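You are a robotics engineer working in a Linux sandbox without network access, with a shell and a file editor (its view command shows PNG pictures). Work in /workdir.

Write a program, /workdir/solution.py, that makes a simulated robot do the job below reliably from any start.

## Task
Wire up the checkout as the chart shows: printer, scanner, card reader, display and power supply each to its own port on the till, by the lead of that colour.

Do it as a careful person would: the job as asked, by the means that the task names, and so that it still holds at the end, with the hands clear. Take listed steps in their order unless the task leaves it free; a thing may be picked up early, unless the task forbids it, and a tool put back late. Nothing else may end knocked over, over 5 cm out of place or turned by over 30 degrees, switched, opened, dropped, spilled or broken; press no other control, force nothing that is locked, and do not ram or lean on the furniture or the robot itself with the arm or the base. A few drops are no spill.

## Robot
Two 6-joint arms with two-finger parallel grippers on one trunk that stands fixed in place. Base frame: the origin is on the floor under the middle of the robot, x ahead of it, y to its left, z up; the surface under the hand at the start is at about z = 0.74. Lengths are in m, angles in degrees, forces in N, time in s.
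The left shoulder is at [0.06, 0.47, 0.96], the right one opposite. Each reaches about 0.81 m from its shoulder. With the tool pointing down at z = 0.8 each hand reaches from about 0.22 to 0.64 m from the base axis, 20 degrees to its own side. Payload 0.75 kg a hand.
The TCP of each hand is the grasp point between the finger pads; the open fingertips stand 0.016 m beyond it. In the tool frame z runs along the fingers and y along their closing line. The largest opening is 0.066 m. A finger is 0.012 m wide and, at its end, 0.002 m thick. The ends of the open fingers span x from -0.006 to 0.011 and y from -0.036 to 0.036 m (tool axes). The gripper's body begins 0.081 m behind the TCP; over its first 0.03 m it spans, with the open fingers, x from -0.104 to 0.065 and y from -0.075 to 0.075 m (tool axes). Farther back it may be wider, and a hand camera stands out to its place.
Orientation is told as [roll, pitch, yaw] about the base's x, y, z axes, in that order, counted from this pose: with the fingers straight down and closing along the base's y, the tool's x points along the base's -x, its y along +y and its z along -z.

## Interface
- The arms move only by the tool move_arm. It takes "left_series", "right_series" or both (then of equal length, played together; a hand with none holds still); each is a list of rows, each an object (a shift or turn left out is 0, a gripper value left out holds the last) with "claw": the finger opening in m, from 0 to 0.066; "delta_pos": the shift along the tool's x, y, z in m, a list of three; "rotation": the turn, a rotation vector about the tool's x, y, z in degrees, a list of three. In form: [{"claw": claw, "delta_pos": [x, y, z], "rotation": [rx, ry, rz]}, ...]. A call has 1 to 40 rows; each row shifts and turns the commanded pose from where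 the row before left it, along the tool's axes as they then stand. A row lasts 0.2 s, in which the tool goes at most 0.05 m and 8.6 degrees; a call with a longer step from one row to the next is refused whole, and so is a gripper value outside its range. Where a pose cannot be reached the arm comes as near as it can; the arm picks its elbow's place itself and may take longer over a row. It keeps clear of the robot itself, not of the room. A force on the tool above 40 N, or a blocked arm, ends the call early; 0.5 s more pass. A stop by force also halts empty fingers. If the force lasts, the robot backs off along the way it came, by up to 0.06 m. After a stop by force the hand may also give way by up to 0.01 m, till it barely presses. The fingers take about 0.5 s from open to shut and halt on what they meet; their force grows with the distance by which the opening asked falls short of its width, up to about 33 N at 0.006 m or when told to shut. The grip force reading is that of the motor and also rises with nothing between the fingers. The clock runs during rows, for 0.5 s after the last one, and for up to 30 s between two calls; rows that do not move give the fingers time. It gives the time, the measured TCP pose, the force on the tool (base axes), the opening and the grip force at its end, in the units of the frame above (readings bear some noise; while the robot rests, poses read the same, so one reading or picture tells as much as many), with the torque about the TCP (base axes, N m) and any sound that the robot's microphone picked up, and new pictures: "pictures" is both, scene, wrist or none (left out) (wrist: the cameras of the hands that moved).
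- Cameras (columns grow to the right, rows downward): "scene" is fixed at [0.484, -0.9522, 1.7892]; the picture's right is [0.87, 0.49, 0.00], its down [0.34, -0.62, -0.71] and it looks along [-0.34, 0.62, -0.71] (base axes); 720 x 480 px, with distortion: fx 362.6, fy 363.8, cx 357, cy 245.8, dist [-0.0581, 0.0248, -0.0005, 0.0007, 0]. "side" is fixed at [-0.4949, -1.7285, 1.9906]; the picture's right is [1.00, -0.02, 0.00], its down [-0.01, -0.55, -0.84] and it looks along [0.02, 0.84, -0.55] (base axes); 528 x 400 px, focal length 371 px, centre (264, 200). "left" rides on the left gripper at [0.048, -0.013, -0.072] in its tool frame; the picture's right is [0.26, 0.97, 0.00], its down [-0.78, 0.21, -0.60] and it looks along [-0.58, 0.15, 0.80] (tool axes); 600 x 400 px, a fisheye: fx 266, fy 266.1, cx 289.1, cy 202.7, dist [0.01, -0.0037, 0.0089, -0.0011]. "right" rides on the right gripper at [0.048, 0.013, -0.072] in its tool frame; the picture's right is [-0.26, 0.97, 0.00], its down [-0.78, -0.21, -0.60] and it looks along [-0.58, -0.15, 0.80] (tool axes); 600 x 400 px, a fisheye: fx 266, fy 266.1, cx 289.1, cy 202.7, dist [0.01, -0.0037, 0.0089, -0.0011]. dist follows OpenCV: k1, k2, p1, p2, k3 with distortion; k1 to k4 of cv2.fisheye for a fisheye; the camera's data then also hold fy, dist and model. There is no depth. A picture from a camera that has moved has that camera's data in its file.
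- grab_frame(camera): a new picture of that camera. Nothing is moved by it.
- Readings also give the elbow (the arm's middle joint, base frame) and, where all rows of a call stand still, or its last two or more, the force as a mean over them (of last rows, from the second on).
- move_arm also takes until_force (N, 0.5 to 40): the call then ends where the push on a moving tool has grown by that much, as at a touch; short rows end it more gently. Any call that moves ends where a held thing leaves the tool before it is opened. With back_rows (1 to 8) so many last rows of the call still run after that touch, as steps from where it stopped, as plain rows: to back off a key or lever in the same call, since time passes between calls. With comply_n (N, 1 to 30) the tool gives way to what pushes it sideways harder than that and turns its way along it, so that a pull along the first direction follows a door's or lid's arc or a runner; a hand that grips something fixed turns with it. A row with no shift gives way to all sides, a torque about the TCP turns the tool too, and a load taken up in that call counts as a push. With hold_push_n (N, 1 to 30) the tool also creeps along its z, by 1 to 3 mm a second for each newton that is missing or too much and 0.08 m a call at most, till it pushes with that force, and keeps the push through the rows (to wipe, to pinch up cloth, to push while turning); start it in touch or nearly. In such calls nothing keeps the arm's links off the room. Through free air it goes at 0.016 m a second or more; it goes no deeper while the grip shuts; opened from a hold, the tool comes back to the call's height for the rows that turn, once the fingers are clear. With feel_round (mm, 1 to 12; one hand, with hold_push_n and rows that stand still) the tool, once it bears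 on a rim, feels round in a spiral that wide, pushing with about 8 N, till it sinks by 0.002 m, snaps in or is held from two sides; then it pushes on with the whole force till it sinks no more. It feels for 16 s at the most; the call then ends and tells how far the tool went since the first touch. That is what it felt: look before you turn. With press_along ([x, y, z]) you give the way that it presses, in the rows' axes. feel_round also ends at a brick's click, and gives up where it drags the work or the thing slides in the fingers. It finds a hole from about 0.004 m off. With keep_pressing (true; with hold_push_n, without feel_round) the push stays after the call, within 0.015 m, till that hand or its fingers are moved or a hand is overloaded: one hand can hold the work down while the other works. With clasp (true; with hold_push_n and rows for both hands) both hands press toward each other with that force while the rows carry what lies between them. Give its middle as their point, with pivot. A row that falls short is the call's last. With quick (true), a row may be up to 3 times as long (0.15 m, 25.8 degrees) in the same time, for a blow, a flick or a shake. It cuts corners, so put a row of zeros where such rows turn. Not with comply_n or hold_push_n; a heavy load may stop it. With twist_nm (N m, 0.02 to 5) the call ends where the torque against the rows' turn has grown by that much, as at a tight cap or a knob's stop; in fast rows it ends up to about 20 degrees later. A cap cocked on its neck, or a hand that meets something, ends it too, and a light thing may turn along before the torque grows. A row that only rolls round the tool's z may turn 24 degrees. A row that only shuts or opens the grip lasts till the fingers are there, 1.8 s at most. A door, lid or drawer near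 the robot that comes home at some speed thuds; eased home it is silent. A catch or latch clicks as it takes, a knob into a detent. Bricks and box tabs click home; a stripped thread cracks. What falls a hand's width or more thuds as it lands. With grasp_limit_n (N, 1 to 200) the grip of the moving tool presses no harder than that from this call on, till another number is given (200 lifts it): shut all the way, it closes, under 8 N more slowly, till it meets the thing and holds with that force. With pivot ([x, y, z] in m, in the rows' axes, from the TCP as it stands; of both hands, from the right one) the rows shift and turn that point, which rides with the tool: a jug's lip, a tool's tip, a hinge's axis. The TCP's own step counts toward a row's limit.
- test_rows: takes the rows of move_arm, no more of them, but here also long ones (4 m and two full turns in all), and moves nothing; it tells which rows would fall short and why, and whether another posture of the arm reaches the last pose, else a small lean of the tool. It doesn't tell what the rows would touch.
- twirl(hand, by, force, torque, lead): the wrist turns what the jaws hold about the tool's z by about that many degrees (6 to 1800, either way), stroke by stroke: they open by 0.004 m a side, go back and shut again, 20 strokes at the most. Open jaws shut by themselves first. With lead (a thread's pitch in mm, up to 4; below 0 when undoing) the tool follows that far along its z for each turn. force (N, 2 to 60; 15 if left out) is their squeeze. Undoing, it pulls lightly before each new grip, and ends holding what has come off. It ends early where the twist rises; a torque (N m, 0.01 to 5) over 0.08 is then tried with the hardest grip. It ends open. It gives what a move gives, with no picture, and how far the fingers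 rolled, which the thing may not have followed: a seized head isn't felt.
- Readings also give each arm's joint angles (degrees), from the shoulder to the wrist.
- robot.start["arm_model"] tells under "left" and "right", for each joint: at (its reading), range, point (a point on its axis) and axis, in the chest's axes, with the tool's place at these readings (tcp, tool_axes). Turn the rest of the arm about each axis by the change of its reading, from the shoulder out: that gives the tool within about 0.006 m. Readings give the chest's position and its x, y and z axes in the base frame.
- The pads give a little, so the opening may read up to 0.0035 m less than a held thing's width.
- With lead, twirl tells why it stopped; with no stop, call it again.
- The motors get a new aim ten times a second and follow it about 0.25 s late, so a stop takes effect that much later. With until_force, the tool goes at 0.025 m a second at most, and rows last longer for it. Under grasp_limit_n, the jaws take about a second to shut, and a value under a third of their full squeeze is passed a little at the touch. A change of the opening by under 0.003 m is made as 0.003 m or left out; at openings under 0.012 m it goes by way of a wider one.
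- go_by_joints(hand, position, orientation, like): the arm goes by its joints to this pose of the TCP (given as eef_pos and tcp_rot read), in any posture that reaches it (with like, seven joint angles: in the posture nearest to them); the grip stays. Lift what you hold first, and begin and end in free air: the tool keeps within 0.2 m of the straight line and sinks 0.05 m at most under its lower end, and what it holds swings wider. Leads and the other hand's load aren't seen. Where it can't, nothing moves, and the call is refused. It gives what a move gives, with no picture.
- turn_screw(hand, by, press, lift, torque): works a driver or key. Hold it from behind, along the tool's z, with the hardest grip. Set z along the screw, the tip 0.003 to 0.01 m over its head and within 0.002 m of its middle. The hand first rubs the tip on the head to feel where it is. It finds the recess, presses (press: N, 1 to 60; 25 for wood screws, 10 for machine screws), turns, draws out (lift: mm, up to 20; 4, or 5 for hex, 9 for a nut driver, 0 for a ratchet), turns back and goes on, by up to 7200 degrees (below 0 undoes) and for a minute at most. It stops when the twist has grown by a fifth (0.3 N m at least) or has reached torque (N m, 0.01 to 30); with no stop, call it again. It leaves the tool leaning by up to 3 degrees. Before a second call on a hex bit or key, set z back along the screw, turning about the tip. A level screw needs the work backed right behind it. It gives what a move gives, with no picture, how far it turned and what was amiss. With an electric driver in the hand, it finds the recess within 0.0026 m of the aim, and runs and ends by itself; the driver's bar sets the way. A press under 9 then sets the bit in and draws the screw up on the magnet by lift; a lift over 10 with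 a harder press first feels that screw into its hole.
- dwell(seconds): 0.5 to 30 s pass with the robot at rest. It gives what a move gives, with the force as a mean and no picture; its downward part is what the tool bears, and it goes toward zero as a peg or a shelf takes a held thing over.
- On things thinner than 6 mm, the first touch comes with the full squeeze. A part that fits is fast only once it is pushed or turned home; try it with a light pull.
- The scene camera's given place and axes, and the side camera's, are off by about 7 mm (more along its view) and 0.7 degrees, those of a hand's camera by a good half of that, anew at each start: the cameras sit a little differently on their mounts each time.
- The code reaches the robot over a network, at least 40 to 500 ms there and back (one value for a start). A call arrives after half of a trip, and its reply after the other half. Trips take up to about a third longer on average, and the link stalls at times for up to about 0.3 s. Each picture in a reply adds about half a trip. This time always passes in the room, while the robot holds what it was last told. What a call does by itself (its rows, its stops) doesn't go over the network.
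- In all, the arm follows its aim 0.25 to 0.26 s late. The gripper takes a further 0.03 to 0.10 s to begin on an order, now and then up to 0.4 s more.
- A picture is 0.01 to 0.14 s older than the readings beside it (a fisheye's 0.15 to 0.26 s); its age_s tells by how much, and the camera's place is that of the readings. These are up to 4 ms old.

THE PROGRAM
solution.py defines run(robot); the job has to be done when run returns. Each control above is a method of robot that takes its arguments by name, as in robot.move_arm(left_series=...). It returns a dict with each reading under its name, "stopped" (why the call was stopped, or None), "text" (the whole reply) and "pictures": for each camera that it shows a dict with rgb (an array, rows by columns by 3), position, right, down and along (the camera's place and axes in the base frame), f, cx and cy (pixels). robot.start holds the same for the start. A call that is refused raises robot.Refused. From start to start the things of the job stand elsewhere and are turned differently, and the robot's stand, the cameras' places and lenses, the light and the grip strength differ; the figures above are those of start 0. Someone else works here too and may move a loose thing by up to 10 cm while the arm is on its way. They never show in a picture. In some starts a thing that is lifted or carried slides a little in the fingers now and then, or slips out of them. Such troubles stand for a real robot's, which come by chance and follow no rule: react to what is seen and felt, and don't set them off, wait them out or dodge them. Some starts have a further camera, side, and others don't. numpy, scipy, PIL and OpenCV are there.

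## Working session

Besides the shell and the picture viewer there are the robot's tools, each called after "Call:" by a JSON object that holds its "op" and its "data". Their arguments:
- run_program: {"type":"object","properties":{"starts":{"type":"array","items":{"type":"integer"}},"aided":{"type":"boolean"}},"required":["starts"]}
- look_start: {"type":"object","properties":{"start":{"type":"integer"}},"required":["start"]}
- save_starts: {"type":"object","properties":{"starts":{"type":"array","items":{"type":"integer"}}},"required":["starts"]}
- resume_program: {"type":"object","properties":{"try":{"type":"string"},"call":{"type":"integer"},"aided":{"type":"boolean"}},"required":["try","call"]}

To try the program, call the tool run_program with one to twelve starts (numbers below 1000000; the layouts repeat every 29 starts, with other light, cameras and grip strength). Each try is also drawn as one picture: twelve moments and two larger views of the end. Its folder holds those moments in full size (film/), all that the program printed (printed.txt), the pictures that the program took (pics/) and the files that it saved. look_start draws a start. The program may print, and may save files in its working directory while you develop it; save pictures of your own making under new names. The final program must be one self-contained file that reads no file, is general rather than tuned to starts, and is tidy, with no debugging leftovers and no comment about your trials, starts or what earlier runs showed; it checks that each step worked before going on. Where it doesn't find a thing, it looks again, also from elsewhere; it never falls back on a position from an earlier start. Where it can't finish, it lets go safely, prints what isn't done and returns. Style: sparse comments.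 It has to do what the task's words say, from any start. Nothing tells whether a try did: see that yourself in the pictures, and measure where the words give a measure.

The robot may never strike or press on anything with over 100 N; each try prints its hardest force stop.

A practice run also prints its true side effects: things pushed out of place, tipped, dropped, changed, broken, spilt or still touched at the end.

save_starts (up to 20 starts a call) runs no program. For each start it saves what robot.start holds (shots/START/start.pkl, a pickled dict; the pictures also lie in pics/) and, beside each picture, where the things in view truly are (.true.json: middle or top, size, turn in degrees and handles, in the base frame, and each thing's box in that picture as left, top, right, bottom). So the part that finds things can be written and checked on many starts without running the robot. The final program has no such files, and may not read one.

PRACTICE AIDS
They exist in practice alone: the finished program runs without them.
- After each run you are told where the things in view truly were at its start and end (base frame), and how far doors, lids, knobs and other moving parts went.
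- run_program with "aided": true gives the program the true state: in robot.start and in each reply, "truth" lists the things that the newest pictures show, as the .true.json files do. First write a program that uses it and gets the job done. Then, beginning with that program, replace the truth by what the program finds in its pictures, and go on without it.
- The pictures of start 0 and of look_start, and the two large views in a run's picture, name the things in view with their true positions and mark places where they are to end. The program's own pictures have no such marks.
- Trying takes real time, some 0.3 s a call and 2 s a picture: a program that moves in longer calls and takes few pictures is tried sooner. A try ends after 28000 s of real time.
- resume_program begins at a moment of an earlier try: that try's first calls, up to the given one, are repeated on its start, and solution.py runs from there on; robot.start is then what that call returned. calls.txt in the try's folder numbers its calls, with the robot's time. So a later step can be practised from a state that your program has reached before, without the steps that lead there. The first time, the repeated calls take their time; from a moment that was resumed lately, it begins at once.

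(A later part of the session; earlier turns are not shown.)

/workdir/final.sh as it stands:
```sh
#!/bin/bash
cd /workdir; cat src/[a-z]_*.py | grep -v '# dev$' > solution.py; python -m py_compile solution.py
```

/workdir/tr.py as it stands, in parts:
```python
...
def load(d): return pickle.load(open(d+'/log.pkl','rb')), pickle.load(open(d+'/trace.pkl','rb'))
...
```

Call:
{"op": "run_program", "data": {"starts": [158,162,170,171,172,173,174,175,176,177,178,179], "aided": true}}

```text
start 158: the program ran to its end; ended at 1017 s after 685 calls; force stops 0; side effects: none; picture: runs/025_start158/film.png
truly, at the start (base frame, m): grey lead middle [0.427, -0.081, 0.742]; grey plug middle [0.399, -0.194, 0.745], turned 149.0 degrees; grey plug middle [0.434, -0.215, 0.745], turned 149.0 degrees; red lead middle [0.284, 0.372, 0.742]; red plug middle [0.324, 0.503, 0.745], turned -26.0 degrees; red plug middle [0.36, 0.485, 0.745], turned -26.0 degrees; blue lead middle [0.289, -0.152, 0.743]; blue plug middle [0.307, -0.015, 0.746], turned -16.0 degrees; blue plug middle [0.345, -0.026, 0.746], turned -16.0 degrees; yellow lead middle [0.333, 0.279, 0.742]; yellow plug middle [0.277, 0.154, 0.745], turned 164.0 degrees; yellow plug middle [0.315, 0.143, 0.745], turned 164.0 degrees; black lead middle [0.466, 0.075, 0.742]; black plug middle [0.422, 0.198, 0.746], turned 23.0 degrees; black plug middle [0.458, 0.214, 0.746], turned 23.0 degrees
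truly, at the end (base frame, m): grey lead middle [0.418, 0.289, 0.77]; grey plug middle [0.479, 0.18, 0.78], turned -90.0 degrees; grey plug middle [0.479, 0.435, 0.78], turned -89.0 degrees; red lead middle [0.371, 0.197, 0.757]; red plug middle [0.479, 0.135, 0.78], turned -90.0 degrees; red plug middle [0.479, 0.285, 0.78], turned -90.0 degrees; blue lead middle [0.354, -0.004, 0.757]; blue plug middle [0.481, 0.09, 0.78], turned -90.0 degrees; blue plug middle [0.481, -0.095, 0.78], turned -90.0 degrees; yellow lead middle [0.39, -0.088, 0.777]; yellow plug middle [0.479, 0.045, 0.78], turned -89.0 degrees; yellow plug middle [0.479, -0.2, 0.781], turned -90.0 degrees; black lead middle [0.437, -0.151, 0.76]; black plug middle [0.478, -0.001, 0.78], turned -89.0 degrees; black plug middle [0.48, -0.295, 0.78], turned -90.0 degrees

start 162: the program ran to its end; ended at 1063 s after 759 calls; force stops 0; side effects: none; picture: runs/025_start162/film.png
truly, at the start (base frame, m): grey lead middle [0.442, -0.139, 0.743]; grey plug middle [0.449, -0.275, 0.745], turned -169.0 degrees; grey plug middle [0.488, -0.267, 0.745], turned -168.0 degrees; red lead middle [0.504, 0.427, 0.742]; red plug middle [0.441, 0.541, 0.745], turned 34.0 degrees; red plug middle [0.474, 0.563, 0.745], turned 34.0 degrees; blue lead middle [0.396, -0.056, 0.743]; blue plug middle [0.354, 0.076, 0.746], turned 10.0 degrees; blue plug middle [0.393, 0.083, 0.746], turned 9.0 degrees; yellow lead middle [0.429, 0.368, 0.742]; yellow plug middle [0.369, 0.245, 0.745], turned 162.0 degrees; yellow plug middle [0.407, 0.233, 0.745], turned 162.0 degrees; black lead middle [0.504, 0.107, 0.742]; black plug middle [0.463, 0.235, 0.746], turned 14.0 degrees; black plug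 middle [0.502, 0.245, 0.746], turned 14.0 degrees
truly, at the end (base frame, m): grey lead middle [0.412, 0.356, 0.758]; grey plug middle [0.529, 0.23, 0.78], turned -90.0 degrees; grey plug middle [0.529, 0.484, 0.779], turned -88.0 degrees; red lead middle [0.488, 0.215, 0.759]; red plug middle [0.529, 0.334, 0.78], turned -88.0 degrees; red plug middle [0.529, 0.185, 0.78], turned -90.0 degrees; blue lead middle [0.417, 0.049, 0.761]; blue plug middle [0.531, 0.14, 0.78], turned 90.0 degrees; blue plug middle [0.531, -0.045, 0.78], turned 89.0 degrees; yellow lead middle [0.463, -0.061, 0.765]; yellow plug middle [0.529, 0.093, 0.78], turned -86.0 degrees; yellow plug middle [0.529, -0.15, 0.78], turned -90.0 degrees; black lead middle [0.504, -0.115, 0.762]; black plug middle [0.528, -0.245, 0.781], turned -74.0 degrees; black plug middle [0.529, 0.049, 0.78], turned -88.0 degrees
Setback with the red lead: the red plug has shifted in the fingers.

start 170: the program ran to its end; ended at 1048 s after 701 calls; force stops 0; side effects: none; picture: runs/025_start170/film.png
truly, at the start (base frame, m): grey lead middle [0.386, -0.129, 0.742]; grey plug middle [0.395, -0.265, 0.745], turned -168.0 degrees; grey plug middle [0.434, -0.257, 0.745], turned -168.0 degrees; red lead middle [0.455, 0.297, 0.742]; red plug middle [0.428, 0.431, 0.745], turned 3.0 degrees; red plug middle [0.468, 0.433, 0.745], turned 3.0 degrees; blue lead middle [0.335, -0.163, 0.743]; blue plug middle [0.299, -0.029, 0.746], turned 7.0 degrees; blue plug middle [0.339, -0.024, 0.746], turned 7.0 degrees; yellow lead middle [0.325, 0.281, 0.742]; yellow plug middle [0.32, 0.144, 0.745], turned -173.0 degrees; yellow plug middle [0.36, 0.149, 0.745], turned -173.0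 degrees; black lead middle [0.455, -0.036, 0.742]; black plug middle [0.412, 0.089, 0.746], turned 17.0 degrees; black plug middle [0.45, 0.101, 0.746], turned 17.0 degrees
truly, at the end (base frame, m): grey lead middle [0.412, 0.227, 0.768]; grey plug middle [0.479, 0.13, 0.78], turned -90.0 degrees; grey plug middle [0.479, 0.384, 0.78], turned -89.0 degrees; red lead middle [0.429, 0.108, 0.759]; red plug middle [0.479, 0.085, 0.78], turned -91.0 degrees; red plug middle [0.479, 0.235, 0.78], turned -89.0 degrees; blue lead middle [0.354, -0.053, 0.757]; blue plug middle [0.481, -0.145, 0.78], turned -90.0 degrees; yellow lead middle [0.403, -0.161, 0.77]; yellow plug middle [0.479, -0.25, 0.781], turned -90.0 degrees; black lead middle [0.419, -0.208, 0.772]; black plug middle [0.479, -0.345, 0.779], turned -90.0 degrees

start 171: the program ran to its end; ended at 1136 s after 771 calls; force stops 0; side effects: none; picture: runs/025_start171/film.png
truly, at the start (base frame, m): grey lead middle [0.379, -0.229, 0.743]; grey plug middle [0.359, -0.353, 0.745], turned -166.0 degrees; grey plug middle [0.4, -0.372, 0.745], turned -179.0 degrees; red lead middle [0.311, 0.2, 0.744]; red plug middle [0.389, 0.313, 0.745], turned -50.0 degrees; red plug middle [0.421, 0.28, 0.745], turned -36.0 degrees; blue lead middle [0.345, -0.224, 0.743]; blue plug middle [0.29, -0.095, 0.746], turned 16.0 degrees; blue plug middle [0.325, -0.089, 0.746], turned 14.0 degrees; yellow lead middle [0.34, 0.204, 0.743]; yellow plug middle [0.307, 0.073, 0.746], turned -175.0 degrees; yellow plug middle [0.358, 0.067, 0.745], turned 172.0 degrees; black lead middle [0.458, -0.008, 0.743]; black plug middle [0.428, 0.125, 0.746], turned 4.0 degrees; black plug middle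 [0.468, 0.128, 0.746], turned 4.0 degrees
truly, at the end (base frame, m): grey lead middle [0.39, 0.258, 0.763]; grey plug middle [0.48, 0.385, 0.78], turned -90.0 degrees; grey plug middle [0.479, 0.13, 0.78], turned -90.0 degrees; red lead middle [0.405, 0.089, 0.767]; red plug middle [0.479, 0.085, 0.78], turned -89.0 degrees; red plug middle [0.48, 0.235, 0.78], turned -90.0 degrees; blue lead middle [0.37, -0.067, 0.771]; blue plug middle [0.481, 0.039, 0.78], turned 92.0 degrees; blue plug middle [0.481, -0.145, 0.78], turned 88.0 degrees; yellow lead middle [0.399, -0.091, 0.763]; yellow plug middle [0.479, -0.006, 0.78], turned -89.0 degrees; yellow plug middle [0.479, -0.25, 0.78], turned -91.0 degrees; black lead middle [0.43, -0.202, 0.779]; black plug middle [0.479, -0.344, 0.78], turned -93.0 degrees; black plug middle [0.479, -0.051, 0.78], turned -88.0 degrees
Setback with the yellow lead: stopped in row 2 (right hand): the held thing left the tool; the commanded pose is now the measured one.
Setback with the yellow lead: the fingers do not get down beside the yellow lead.
Setback with the yellow lead: the yellow plug has shifted in the fingers.
Setback with the yellow lead: the fingers do not hold the yellow lead as they should.

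start 172: the program ran to its end; ended at 1503 s after 1027 calls; force stops 3, the hardest at 40 N; side effects: none; picture: runs/025_start172/film.png
truly, at the start (base frame, m): grey lead middle [0.371, -0.224, 0.742]; grey plug middle [0.303, -0.345, 0.745], turned 177.0 degrees; grey plug middle [0.343, -0.347, 0.745], turned 177.0 degrees; red lead middle [0.403, 0.211, 0.742]; red plug middle [0.38, 0.335, 0.745], turned -10.0 degrees; red plug middle [0.419, 0.328, 0.745], turned -10.0 degrees; blue lead middle [0.302, -0.282, 0.743]; blue plug middle [0.323, -0.159, 0.746], turned 5.0 degrees; blue plug middle [0.363, -0.156, 0.746], turned 5.0 degrees; yellow lead middle [0.302, 0.185, 0.742]; yellow plug middle [0.284, 0.049, 0.745], turned -179.0 degrees; yellow plug middle [0.324, 0.05, 0.745], turned -179.0 degrees; black lead middle [0.453, -0.016, 0.742]; black plug middle [0.393, 0.104, 0.746], turned 25.0 degrees; black plug middle [0.43, 0.12, 0.746], turned 25.0 degrees
truly, at the end (base frame, m): grey lead middle [0.367, 0.268, 0.758]; grey plug middle [0.479, 0.13, 0.78], turned -90.0 degrees; grey plug middle [0.479, 0.385, 0.78], turned -90.0 degrees; red lead middle [0.383, 0.151, 0.761]; red plug middle [0.479, 0.085, 0.78], turned -90.0 degrees; red plug middle [0.479, 0.235, 0.78], turned -90.0 degrees; blue lead middle [0.384, -0.03, 0.767]; blue plug middle [0.481, 0.04, 0.78], turned -89.0 degrees; blue plug middle [0.481, -0.145, 0.78], turned -92.0 degrees; yellow lead middle [0.379, -0.125, 0.765]; yellow plug middle [0.479, -0.005, 0.78], turned -90.0 degrees; yellow plug middle [0.479, -0.25, 0.78], turned -90.0 degrees; black lead middle [0.388, -0.18, 0.765]; black plug middle [0.479, -0.345, 0.78], turned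 -90.0 degrees; black plug middle [0.478, -0.051, 0.78], turned -88.0 degrees
Setback with the blue lead: the lead is caught.
Setback with the blue lead: the lead is caught.
Setback with the blue lead: the lead is caught.
Setback with the grey lead: the grey lead does not lie as it was seen.
Setback with the grey lead: the grey plug cannot be taken as it lies.
Setback with the grey lead: the grey plug does not go in.

start 173: the program ran to its end; ended at 1139 s after 634 calls; force stops 0; side effects: none; picture: runs/025_start173/film.png
truly, at the start (base frame, m): grey lead middle [0.346, -0.127, 0.743]; grey plug middle [0.328, -0.262, 0.745], turned -173.0 degrees; grey plug middle [0.369, -0.262, 0.745], turned 178.0 degrees; red lead middle [0.364, 0.323, 0.743]; red plug middle [0.406, 0.453, 0.745], turned -23.0 degrees; red plug middle [0.442, 0.434, 0.745], turned -26.0 degrees; blue lead middle [0.372, -0.103, 0.743]; blue plug middle [0.29, 0.015, 0.746], turned 19.0 degrees; blue plug middle [0.371, 0.038, 0.746], turned 17.0 degrees; yellow lead middle [0.348, 0.329, 0.744]; yellow plug middle [0.306, 0.208, 0.746], turned 175.0 degrees; yellow plug middle [0.34, 0.186, 0.746], turned 168.0 degrees; black lead middle [0.421, 0.058, 0.743]; black plug middle [0.384, 0.19, 0.746], turned 7.0 degrees; black plug middle [0.424, 0.195, 0.746], turned 7.0 degrees
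truly, at the end (base frame, m): grey lead middle [0.387, 0.306, 0.763]; grey plug middle [0.48, 0.435, 0.78], turned -89.0 degrees; grey plug middle [0.48, 0.18, 0.78], turned -90.0 degrees; red lead middle [0.408, 0.139, 0.77]; red plug middle [0.479, 0.135, 0.779], turned -90.0 degrees; red plug middle [0.479, 0.285, 0.78], turned -89.0 degrees; blue lead middle [0.355, -0.006, 0.754]; blue plug middle [0.481, 0.09, 0.78], turned -90.0 degrees; blue plug middle [0.481, -0.095, 0.78], turned -91.0 degrees; yellow lead middle [0.4, -0.04, 0.768]; yellow plug middle [0.479, 0.045, 0.78], turned -89.0 degrees; yellow plug middle [0.479, -0.2, 0.78], turned -91.0 degrees; black lead middle [0.444, -0.161, 0.758]; black plug middle [0.479, -0.295, 0.781], turned -90.0 degrees; black plug middle [0.48, 0.0, 0.779], turned -90.0 degrees

start 174: the program ran to its end; ended at 1139 s after 737 calls; force stops 0; side effects: none; picture: runs/025_start174/film.png
truly, at the start (base frame, m): grey lead middle [0.409, -0.145, 0.742]; grey plug middle [0.411, -0.242, 0.745], turned -151.0 degrees; grey plug middle [0.447, -0.222, 0.745], turned -151.0 degrees; red lead middle [0.45, 0.267, 0.742]; red plug middle [0.388, 0.386, 0.745], turned 25.0 degrees; red plug middle [0.424, 0.402, 0.745], turned 25.0 degrees; blue lead middle [0.303, -0.246, 0.743]; blue plug middle [0.3, -0.107, 0.746], turned -7.0 degrees; blue plug middle [0.34, -0.112, 0.746], turned -7.0 degrees; yellow lead middle [0.331, 0.292, 0.742]; yellow plug middle [0.304, 0.159, 0.745], turned 177.0 degrees; yellow plug middle [0.344, 0.156, 0.745], turned 177.0 degrees; black lead middle [0.407, -0.036, 0.743]; black plug middle [0.384, 0.045, 0.746], turned 28.0 degrees; black plug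 middle [0.419, 0.063, 0.746], turned 28.0 degrees
truly, at the end (base frame, m): grey lead middle [0.428, 0.225, 0.76]; grey plug middle [0.479, 0.384, 0.78], turned -87.0 degrees; grey plug middle [0.479, 0.13, 0.78], turned -90.0 degrees; red lead middle [0.374, 0.154, 0.754]; red plug middle [0.479, 0.085, 0.78], turned -91.0 degrees; red plug middle [0.479, 0.235, 0.78], turned -91.0 degrees; blue lead middle [0.354, -0.054, 0.757]; blue plug middle [0.481, 0.039, 0.78], turned -89.0 degrees; blue plug middle [0.481, -0.145, 0.78], turned -91.0 degrees; yellow lead middle [0.403, -0.162, 0.772]; yellow plug middle [0.479, -0.006, 0.78], turned -89.0 degrees; yellow plug middle [0.479, -0.25, 0.781], turned -90.0 degrees; black lead middle [0.429, -0.211, 0.769]; black plug middle [0.479, -0.345, 0.78], turned -90.0 degrees; black plug middle [0.479, -0.051, 0.78], turned -89.0 degrees
Setback with the red lead: the fingers do not hold the red lead as they should.
Setback with the red lead: the red lead does not lie as it was seen.

start 175: the program ran to its end; ended at 1229 s after 702 calls; force stops 0; side effects: none; picture: runs/025_start175/film.png
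truly, at the start (base frame, m): grey lead middle [0.351, -0.172, 0.744]; grey plug middle [0.314, -0.301, 0.745], turned 178.0 degrees; grey plug middle [0.359, -0.31, 0.745], turned 174.0 degrees; red lead middle [0.336, 0.279, 0.743]; red plug middle [0.388, 0.405, 0.745], turned -26.0 degrees; red plug middle [0.422, 0.385, 0.745], turned -28.0 degrees; blue lead middle [0.392, -0.192, 0.743]; blue plug middle [0.287, -0.098, 0.746], turned 32.0 degrees; blue plug middle [0.324, -0.075, 0.747], turned 41.0 degrees; yellow lead middle [0.354, 0.203, 0.743]; yellow plug middle [0.304, 0.08, 0.745], turned 162.0 degrees; yellow plug middle [0.338, 0.065, 0.745], turned 166.0 degrees; black lead middle [0.453, -0.035, 0.742]; black plug middle [0.398, 0.087, 0.746], turned 21.0 degrees; black plug middle [0.435, 0.102, 0.746], turned 21.0 degrees
truly, at the end (base frame, m): grey lead middle [0.394, 0.234, 0.78]; grey plug middle [0.479, 0.384, 0.78], turned -87.0 degrees; grey plug middle [0.479, 0.13, 0.78], turned -91.0 degrees; red lead middle [0.405, 0.091, 0.762]; red plug middle [0.479, 0.085, 0.78], turned -90.0 degrees; red plug middle [0.479, 0.234, 0.78], turned -89.0 degrees; blue lead middle [0.355, -0.061, 0.756]; blue plug middle [0.481, 0.039, 0.78], turned -89.0 degrees; blue plug middle [0.481, -0.145, 0.78], turned -90.0 degrees; yellow lead middle [0.396, -0.085, 0.765]; yellow plug middle [0.479, -0.005, 0.78], turned -90.0 degrees; yellow plug middle [0.478, -0.248, 0.78], turned -95.0 degrees; black lead middle [0.436, -0.206, 0.759]; black plug middle [0.48, -0.051, 0.78], turned -89.0 degrees; black plug middle [0.479, -0.345, 0.78], turned -90.0 degrees
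Setback with the black lead: the fingers do not get down beside the black lead.
Setback with the yellow lead: the yellow plug has shifted in the fingers.

start 176: the program ran to its end; ended at 1039 s after 733 calls; force stops 0; side effects: none; picture: runs/025_start176/film.png
truly, at the start (base frame, m): grey lead middle [0.399, -0.179, 0.742]; grey plug middle [0.392, -0.318, 0.745], turned -161.0 degrees; grey plug middle [0.43, -0.305, 0.745], turned -161.0 degrees; red lead middle [0.313, 0.304, 0.742]; red plug middle [0.317, 0.44, 0.745], turned -10.0 degrees; red plug middle [0.357, 0.433, 0.745], turned -10.0 degrees; blue lead middle [0.335, -0.217, 0.743]; blue plug middle [0.299, -0.084, 0.746], turned 7.0 degrees; blue plug middle [0.338, -0.079, 0.746], turned 7.0 degrees; yellow lead middle [0.355, 0.222, 0.742]; yellow plug middle [0.272, 0.113, 0.745], turned 151.0 degrees; yellow plug middle [0.307, 0.094, 0.745], turned 151.0 degrees; black lead middle [0.432, -0.048, 0.744]; black plug middle [0.419, 0.078, 0.746], turned 13.0 degrees; black plug middle [0.458, 0.087, 0.746], turned 13.0 degrees; wiring chart middle [0.754, 0.076, 0.873], turned -85.0 degrees
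truly, at the end (base frame, m): grey lead middle [0.417, 0.236, 0.767]; grey plug middle [0.479, 0.384, 0.78], turned -88.0 degrees; grey plug middle [0.479, 0.13, 0.78], turned -91.0 degrees; red lead middle [0.369, 0.152, 0.759]; red plug middle [0.479, 0.085, 0.78], turned -91.0 degrees; red plug middle [0.48, 0.235, 0.78], turned -90.0 degrees; blue lead middle [0.353, -0.054, 0.758]; blue plug middle [0.481, 0.039, 0.78], turned -89.0 degrees; blue plug middle [0.481, -0.145, 0.78], turned -90.0 degrees; yellow lead middle [0.36, -0.127, 0.761]; yellow plug middle [0.478, -0.25, 0.781], turned -91.0 degrees; yellow plug middle [0.479, -0.006, 0.779], turned -88.0 degrees; black lead middle [0.457, -0.204, 0.765]; black plug middle [0.48, -0.05, 0.78], turned -89.0 degrees; black plug middle [0.479, -0.345, 0.78], turned -91.0 degrees
Setback with the yellow lead: the yellow plug has shifted in the fingers.

start 177: the program ran to its end; ended at 1160 s after 652 calls; force stops 0; side effects: none; picture: runs/025_start177/film.png
truly, at the start (base frame, m): grey lead middle [0.416, -0.115, 0.742]; grey plug middle [0.395, -0.221, 0.745], turned 164.0 degrees; grey plug middle [0.433, -0.232, 0.745], turned 164.0 degrees; red lead middle [0.419, 0.286, 0.742]; red plug middle [0.408, 0.422, 0.745], turned -4.0 degrees; red plug middle [0.448, 0.419, 0.745], turned -4.0 degrees; blue lead middle [0.357, -0.218, 0.743]; blue plug middle [0.323, -0.086, 0.746], turned 12.0 degrees; blue plug middle [0.362, -0.078, 0.747], turned 11.0 degrees; yellow lead middle [0.327, 0.349, 0.742]; yellow plug middle [0.291, 0.217, 0.745], turned 173.0 degrees; yellow plug middle [0.331, 0.213, 0.745], turned 173.0 degrees; black lead middle [0.429, -0.031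, 0.744]; black plug middle [0.413, 0.093, 0.746], turned 14.0 degrees; black plug middle [0.452, 0.103, 0.746], turned 14.0 degrees; wiring chart middle [0.765, 0.178, 0.873], turned -91.0 degrees
truly, at the end (base frame, m): grey lead middle [0.43, 0.271, 0.762]; grey plug middle [0.479, 0.434, 0.78], turned -88.0 degrees; grey plug middle [0.479, 0.18, 0.78], turned -89.0 degrees; red lead middle [0.417, 0.162, 0.763]; red plug middle [0.479, 0.135, 0.781], turned -90.0 degrees; red plug middle [0.479, 0.284, 0.78], turned -86.0 degrees; blue lead middle [0.353, 0.002, 0.759]; blue plug middle [0.481, 0.09, 0.78], turned -90.0 degrees; blue plug middle [0.481, -0.095, 0.78], turned -91.0 degrees; yellow lead middle [0.393, -0.106, 0.78]; yellow plug middle [0.479, 0.045, 0.78], turned -89.0 degrees; yellow plug middle [0.479, -0.201, 0.78], turned -89.0 degrees; black lead middle [0.409, -0.158, 0.772]; black plug middle [0.48, -0.295, 0.78], turned -90.0 degrees; black plug middle [0.479, -0.001, 0.78], turned -87.0 degrees

start 178: the program ran to its end; ended at 929 s after 653 calls; force stops 0; side effects: none; picture: runs/025_start178/film.png
truly, at the start (base frame, m): grey lead middle [0.327, -0.19, 0.742]; grey plug middle [0.377, -0.317, 0.745], turned -150.0 degrees; grey plug middle [0.411, -0.297, 0.745], turned -150.0 degrees; red lead middle [0.368, 0.299, 0.742]; red plug middle [0.296, 0.417, 0.745], turned 15.0 degrees; red plug middle [0.335, 0.427, 0.745], turned 15.0 degrees; blue lead middle [0.371, -0.139, 0.743]; blue plug middle [0.293, -0.024, 0.746], turned 26.0 degrees; blue plug middle [0.329, -0.007, 0.746], turned 26.0 degrees; yellow lead middle [0.291, 0.331, 0.742]; yellow plug middle [0.303, 0.202, 0.745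], turned -179.0 degrees; yellow plug middle [0.343, 0.203, 0.745], turned -179.0 degrees; black lead middle [0.435, 0.001, 0.743]; black plug middle [0.389, 0.129, 0.746], turned 11.0 degrees; black plug middle [0.428, 0.137, 0.746], turned 11.0 degrees
truly, at the end (base frame, m): grey lead middle [0.437, 0.223, 0.76]; grey plug middle [0.48, 0.384, 0.78], turned -89.0 degrees; grey plug middle [0.479, 0.13, 0.78], turned -90.0 degrees; red lead middle [0.412, 0.106, 0.762]; red plug middle [0.479, 0.085, 0.78], turned -90.0 degrees; red plug middle [0.479, 0.234, 0.78], turned -88.0 degrees; blue lead middle [0.353, -0.052, 0.757]; blue plug middle [0.481, 0.039, 0.78], turned -90.0 degrees; blue plug middle [0.481, -0.145, 0.78], turned -91.0 degrees; yellow lead middle [0.42, -0.167, 0.765]; yellow plug middle [0.479, -0.006, 0.78], turned -87.0 degrees; yellow plug middle [0.479, -0.251, 0.78], turned -89.0 degrees; black lead middle [0.448, -0.218, 0.758]; black plug middle [0.478, -0.345, 0.78], turned -90.0 degrees; black plug middle [0.479, -0.05, 0.78], turned -89.0 degrees

start 179: the program ran to its end; ended at 1017 s after 673 calls; force stops 0; side effects: none; picture: runs/025_start179/film.png
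truly, at the start (base frame, m): grey lead middle [0.417, -0.197, 0.742]; grey plug middle [0.366, -0.324, 0.745], turned 167.0 degrees; grey plug middle [0.405, -0.333, 0.745], turned 167.0 degrees; red lead middle [0.416, 0.159, 0.742]; red plug middle [0.409, 0.284, 0.745], turned -36.0 degrees; red plug middle [0.441, 0.26, 0.745], turned -36.0 degrees; blue lead middle [0.279, -0.195, 0.743]; blue plug middle [0.254, -0.059, 0.746], turned 2.0 degrees; blue plug middle [0.294, -0.057, 0.746], turned 2.0 degrees; yellow lead middle [0.353, 0.275, 0.742]; yellow plug middle [0.324, 0.142, 0.745], turned 176.0 degrees; yellow plug middle [0.364, 0.139, 0.745], turned 176.0 degrees; black lead middle [0.429, -0.074, 0.744]; black plug middle [0.382, 0.05, 0.746], turned 21.0 degrees; black plug middle [0.419, 0.064, 0.746], turned 21.0 degrees; wiring chart middle [0.752, 0.012, 0.873], turned -88.0 degrees
truly, at the end (base frame, m): grey lead middle [0.388, 0.206, 0.762]; grey plug middle [0.479, 0.334, 0.78], turned -88.0 degrees; grey plug middle [0.479, 0.08, 0.78], turned -90.0 degrees; red lead middle [0.448, 0.047, 0.761]; red plug middle [0.479, 0.035, 0.78], turned -90.0 degrees; red plug middle [0.479, 0.185, 0.78], turned -90.0 degrees; blue lead middle [0.353, -0.103, 0.759]; blue plug middle [0.481, -0.01, 0.78], turned -89.0 degrees; blue plug middle [0.481, -0.195, 0.78], turned -90.0 degrees; yellow lead middle [0.409, -0.215, 0.767]; yellow plug middle [0.479, -0.055, 0.78], turned -89.0 degrees; yellow plug middle [0.479, -0.3, 0.78], turned -90.0 degrees; black lead middle [0.403, -0.265, 0.762]; black plug middle [0.479, -0.395, 0.78], turned -90.0 degrees; black plug middle [0.479, -0.1, 0.78], turned -89.0 degrees
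Setback with the yellow lead: the fingers do not hold the yellow lead as they should.
```

```bash
cd /workdir && cat fs.py | head -30 && python fs.py 'runs/025*' 2>&1 | cut -c1-260 | head -40
```

```text
import pickle,sys,glob,numpy as np
from core import *
np.set_printoptions(precision=0,suppress=True,linewidth=200)
for d in sorted(sum((glob.glob(a) for a in sys.argv[1:]),[])):
    L=pickle.load(open(d+'/log.pkl','rb')); T=pickle.load(open(d+'/trace.pkl','rb'))
    row=[t for t in T if t[0]=='cal'][0][1]
    for i,(n,k,o) in enumerate(L):
        h=str(o.get('heard'))
        if o.get('stopped') or ('thud' in h or 'pop' in h or 'crack' in h):
            name='left' if 'left_series' in k or k.get('hand')=='left' else 'right'
            turn=Rotation.from_euler('xyz',o[name+'_tcp_rot'],degrees=True).as_matrix(); p=inv(row)@frame(turn@DOWN,o[name+'_eef_pos'])
            print(d[-7:],i,n[:4],name[0],len(k.get(name+'_series',[])),'p',p[:3,3]*1000,hand_angles(p),'q',np.array(o[name+'_joint angles']),'F',np.array(o[name+'_wrist_force']),f"o{o[name+'_opening']*1000:.1f}",h,(str(o['stopped']).split('): ')[0][11:18]+' '+str(o['stopped']).split('): ',1)[-1][:50]) if o.get('stopped') else '')
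tart171 409 move r 2 p [-125.  -85.   86.] [-19. -26.   2.] q [ 61.  41.   0.  76. -21.  62.  97.] F [ 0. -0. -0.] o0.0 None row 2 ( the held thing left the tool; the commanded pose i
tart172 761 move l 2 p [-8. 91. 58.] [-11.  -3.   3.] q [ 42.  45.   0.  72. -11.  56.  44.] F [-3.  2.  6.] o15.6 None row 2 ( the force on the tool passed its limit at 40 N (th
tart172 836 move l 2 p [-7. 91. 58.] [-13.  -3.   3.] q [ 42.  44.   0.  74. -12.  54.  46.] F [-2.  2.  7.] o15.6 None row 2 ( the force on the tool passed its limit at 40 N (th
tart172 875 move l 2 p [-7. 91. 58.] [-13.  -3.   3.] q [ 42.  44.   0.  74. -12.  54.  46.] F [-3.  2.  6.] o15.6 None row 2 ( the force on the tool passed its limit at 40 N (th
tart175 434 move r 4 p [-126. -291.  139.] [-26.   4.  -3.] q [ 45.   5.   0. 127. -34.  35.  67.] F [ 0.  0. -2.] o29.8 thud 
```

View /workdir/runs/025_start170/film.png

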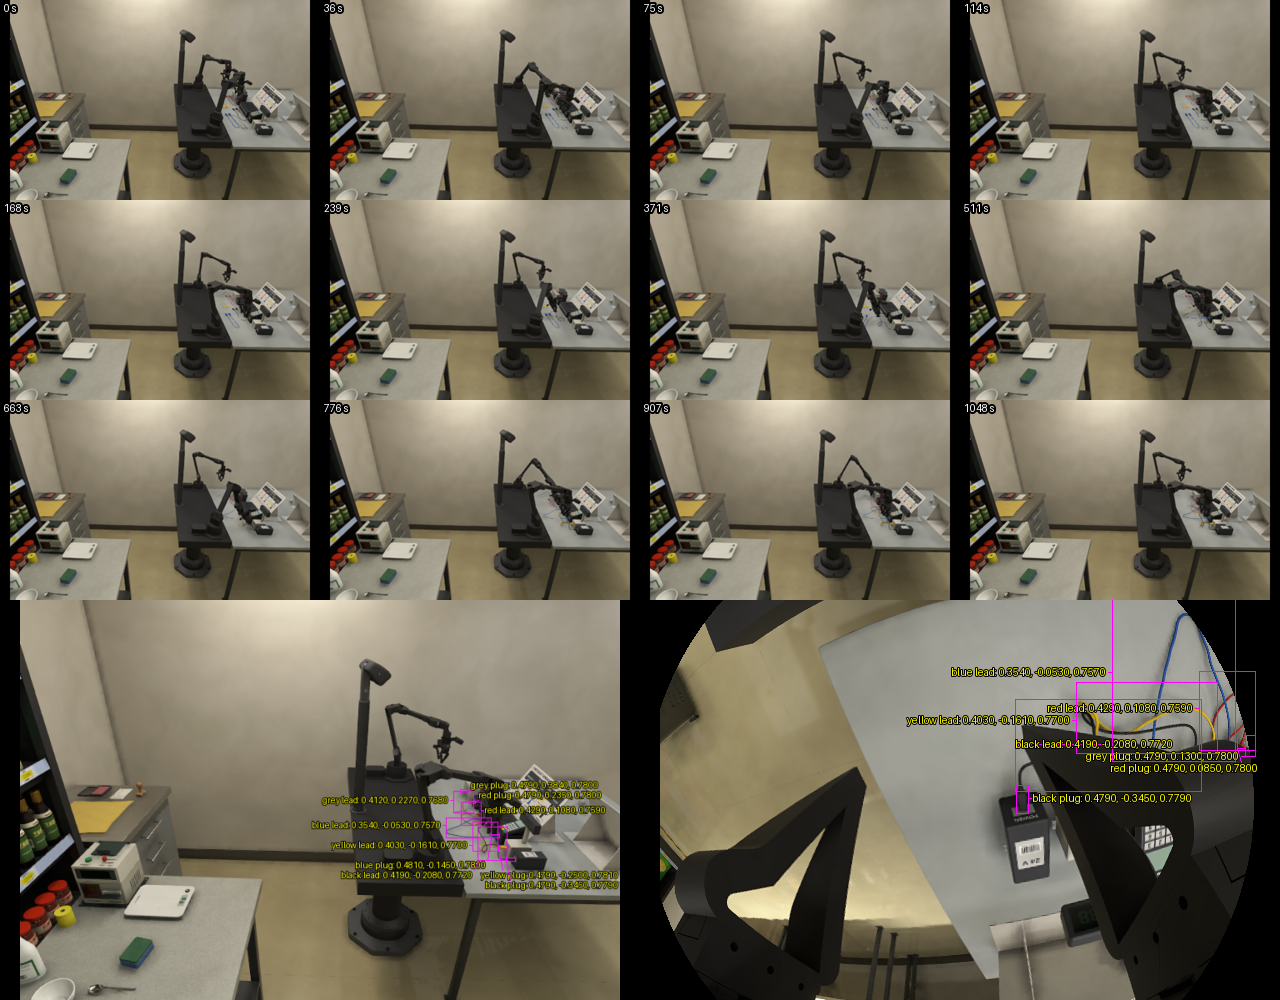

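```bash
cd /workdir && cat > chk.py <<'EOF'
import pickle,sys,glob,numpy as np
for d in sys.argv[1:]:
    L=pickle.load(open(d+'/log.pkl','rb'))
    last={}
    for i,(n,k,o) in list(enumerate(L))[-45:]:
        for t in o.get('truth',[]) or []:
            if 'plug' in t['name']:
                m=t.get('middle'); last[(t['name'],round(m[1]/0.04))]=(i,t['name'],m,t.get('turn'), {a:b for a,b in t.items() if a not in('name','middle','box','turn')})
    print(d,len(L))
    for v in sorted(last.values(),key=lambda v:-v[2][1]): print('  ',v)
EOF
python chk.py runs/025_start170 runs/025_start162 runs/025_start175 | cut -c1-200
```

```text
Traceback (most recent call last):
  File "/workdir/chk.py", line 8, in <module>
    m=t.get('middle'); last[(t['name'],round(m[1]/0.04))]=(i,t['name'],m,t.get('turn'), {a:b for a,b in t.items() if a not in('name','middle','box','turn')})
                                             ~^^^
TypeError: 'NoneType' object is not subscriptable
```

```bash
cd /workdir && python tr.py p runs/025_start172:735:900 2>&1 | cut -c1-190 | head -90
```

```text
===== runs/025_start172 [494.1  38.9 737.2] [6] p-0.2,-0.9,0.6(1,1,0|7) p0.4,-0.2,0.5(2,1,0|4) p0.8,-0.5,0.5(4,1,0|8) p0.9,-0.6,0.5(6,1,0|14) p0.9,-0.7,0.6(9,2,0|17) p1.2,-0.7,0.6(12,2,-0|19
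```

```bash
cd /workdir && python - <<'EOF'
import pickle
L=pickle.load(open('runs/025_start170/log.pkl','rb'))
for n,k,o in L[::-1]:
    if o.get('truth'):
        print([t for t in o['truth'] if 'plug' in t['name']][:1]); break
EOF
python tr.py p runs/025_start172:735:900 2>&1 | fold -w 220 | head -40
```

```text
[{'name': 'grey plug', 'centre': [0.479, 0.13, 0.78], 'size': [0.017, 0.01, 0.049], 'yaw': -90.0, 'tilt': 90, 'foot_top_z': [0.775, 0.785]}]

===== runs/025_start172 [494.1  38.9 737.2] [6] p-0.2,-0.9,0.6(1,1,0|7) p0.4,-0.2,0.5(2,1,0|4) p0.8,-0.5,0.5(4,1,0|8) p0.9,-0.6,0.5(6,1,0|14) p0.9,-0.7,0.6(9,2,0|17) p1.2,-0.7,0.6(12,2,-0|19) p2.1,-0.6,0.7(15,3,-0|19) p2
.2,-0.6,0.7(18,3,-0|25) p2.5,-0.6,0.7(21,4,-1|25) p2.6,-0.7,0.9(24,4,-1|25) p5.8,-0.9,1.4(27,4,-1|28) x p-1.0,0.6,0.3(1,-0,0|3) p-0.4,1.8,0.6(2,-0,0|7) p-0.4,1.6,0.7(4,-1,0|9) p-0.3,1.5,0.7(6,-2,0|12) p1.3,0.1,0.2(9,-3,0
|9) p2.0,-0.2,0.5(12,-3,-0|13) p3.6,-0.3,0.2(15,-3,-1|15) p4.8,-0.5,0.4(18,-3,-1|19) p6.1,-0.5,0.3(21,-2,-1|23) p6.2,-0.5,0.3(24,-2,-2|29) p6.2,-0.7,0.2(27,-2,-2|31) p6.3,-0.6,0.2(30,-1,-3|33) p6.3,-0.6,0.2(32,-1,-3|32) 
p6.4,-0.6,0.2(32,-0,-3|32) p6.4,-0.6,0.1(32,0,-3|34) x p0.8,-0.8,0.4(1,1,0|5) p1.3,-0.1,0.4(2,1,0|6) p1.6,-0.3,0.4(4,1,0|7) p1.9,-0.4,0.4(6,1,0|10) p3.7,-0.8,0.6(9,1,0|14) p4.1,-0.9,0.6(12,2,0|12) p5.4,-0.9,0.6(15,3,1|17
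) p6.9,-1.0,0.5(18,3,1|23) p6.9,-1.0,0.4(21,4,1|30) p6.9,-1.0,0.4(24,5,2|28) p6.9,-1.1,0.3(27,5,2|34) p7.0,-1.1,0.3(30,5,3|38) x p0.8,-0.9,0.5(1,0,0|7) p1.2,-0.7,0.6(2,1,0|8) p2.2,-0.5,0.5(4,1,0|5) p2.3,-0.6,0.5(6,2,0|9)
 p3.4,-0.7,0.4(9,2,0|12) p4.4,-0.8,0.6(12,2,-0|15) p5.1,-0.9,0.5(15,3,-0|18) p6.2,-0.7,0.5(18,4,-0|23) p6.3,-0.9,0.5(21,4,-0|23) p6.4,-0.8,0.4(24,5,-0|28) p6.4,-0.9,0.3(27,5,-0|30) p6.5,-1.0,0.3(30,5,-0|37) p6.5,-1.1,0.3
(32,5,-0|34) p6.5,-1.1,0.2(32,5,-0|36) x NOTIN 
```

```bash
cd /workdir && sed -i "s/t.get('middle')/t['centre']/; s/t.get('turn'), {a:b.*/t['yaw'],t['tilt'])/" chk.py && python chk.py runs/025_start170 runs/025_start162 runs/025_start175 | cut -c1-200; python tr.py - runs/025_start172:600:1027 | fold -w 220 | head -30
```

```text
runs/025_start170 702
   (701, 'grey plug', [0.479, 0.384, 0.78], -89.0, 90)
   (701, 'red plug', [0.479, 0.235, 0.78], -89.0, 90)
   (701, 'grey plug', [0.479, 0.13, 0.78], -90.0, 90)
   (701, 'red plug', [0.479, 0.085, 0.78], -91.0, 89)
   (701, 'blue plug', [0.481, 0.04, 0.78], -90.0, 91)
   (701, 'yellow plug', [0.479, -0.006, 0.78], -88.0, 90)
   (701, 'black plug', [0.479, -0.051, 0.78], -88.0, 91)
   (701, 'blue plug', [0.481, -0.145, 0.78], -90.0, 91)
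   (701, 'yellow plug', [0.479, -0.25, 0.781], -90.0, 88)
   (692, 'black plug', [0.479, -0.345, 0.779], -90.0, 91)
runs/025_start162 760
   (759, 'grey plug', [0.529, 0.484, 0.779], -88.0, 92)
   (759, 'red plug', [0.529, 0.334, 0.78], -88.0, 90)
   (759, 'grey plug', [0.529, 0.23, 0.78], -90.0, 91)
   (759, 'red plug', [0.529, 0.185, 0.78], -90.0, 91)
   (759, 'blue plug', [0.531, 0.14, 0.78], 90.0, 90)
   (759, 'yellow plug', [0.529, 0.093, 0.78], -86.0, 91)
   (759, 'black plug', [0.529, 0.049, 0.78], -88.0, 90)
   (759, 'blue plug', [0.531, -0.045, 0.78], 89.0, 90)
   (759, 'yellow plug', [0.529, -0.15, 0.78], -90.0, 90)
   (759, 'black plug', [0.528, -0.245, 0.781], -74.0, 88)
runs/025_start175 703
   (702, 'grey plug', [0.479, 0.384, 0.78], -87.0, 90)
   (702, 'red plug', [0.479, 0.234, 0.78], -89.0, 90)
   (702, 'grey plug', [0.479, 0.13, 0.78], -91.0, 90)
   (702, 'red plug', [0.479, 0.085, 0.78], -90.0, 90)
   (702, 'blue plug', [0.481, 0.039, 0.78], -89.0, 90)
   (702, 'yellow plug', [0.479, -0.005, 0.78], -90.0, 90)
   (702, 'black plug', [0.48, -0.051, 0.78], -89.0, 91)
   (702, 'blue plug', [0.481, -0.145, 0.78], -90.0, 91)
   (702, 'yellow plug', [0.478, -0.248, 0.78], -95.0, 90)
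   (702, 'black plug', [0.479, -0.345, 0.78], -90.0, 91)

===== runs/025_start172 [494.1  38.9 737.2] [6] OK | #616 0 OK | #668 rel2 moved | #689 rel2 cannot | #714 rel2 r-9 DIR x x x x NOTIN | #914 tug2 o-2.0 | #953 2 OK 
```

```bash
cd /workdir && ./final.sh && python lint.py; awk '{ if (length($0)>125) print FILENAME": "FNR": "length($0) }' solution.py; grep -n "TRACE\|LOG\|LIMIT\|truth\|open(\|pickle\|# dev" solution.py; wc -l solution.py; grep -n "#" solution.py | cut -c1-170
```

```text
unused def run
unused attrs set()
2001 solution.py
21:# ---- Geometry ----
108:# ---- Kinematics (base frame; side is +1 for the left arm, -1 for the right) ----
157:# ---- Pictures ----
172:# One finger in the tool frame (mm), with y counted from its pad.
281:# ---- The row of devices ----
283:# The sockets from left to right, each with the lead that the chart gives it.
407:# ---- Plugs ----
409:# In mm: the body's length, half width, half height and corner radius; the nose's length, half width and
410:# half height; the strain relief's length and end radii. A plug's frame sits at the foot of its nose, x forward.
629:# ---- The arms ----
634:# The devices as boxes: front x, middle y, half width, height.
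638:# The robot itself, in the base frame: the front and top of its mounting plate, the radius and top of an arm's foot.
887:# ---- Loose plugs and cables ----
1113:# ---- Plans ----
1118:# A hold: the hand's pitch against the plug, its lean about it, its turn (0 or 180) and its place along it.
1120:# A plan without a route ends in the socket. A route is the hand's way to where it lays the thing down.
1440:# ---- The job ----
1442:# The sockets in turn. Of two loose plugs, the one that lies farther in the given direction is taken first.
1446:# The heights (mm) to aim a plug at in turn, and those for a fresh hold on one that sticks.
1448:# The pushes (N) in turn, and the length (mm) over which a plug fits tightly.
1450:# The least opening of fingers that hold a cable.
1470:    # -- Getting ready --
1535:    # -- Looking for plugs --
1610:    # -- Handling plugs --
1870:    # -- The sockets in turn --
```

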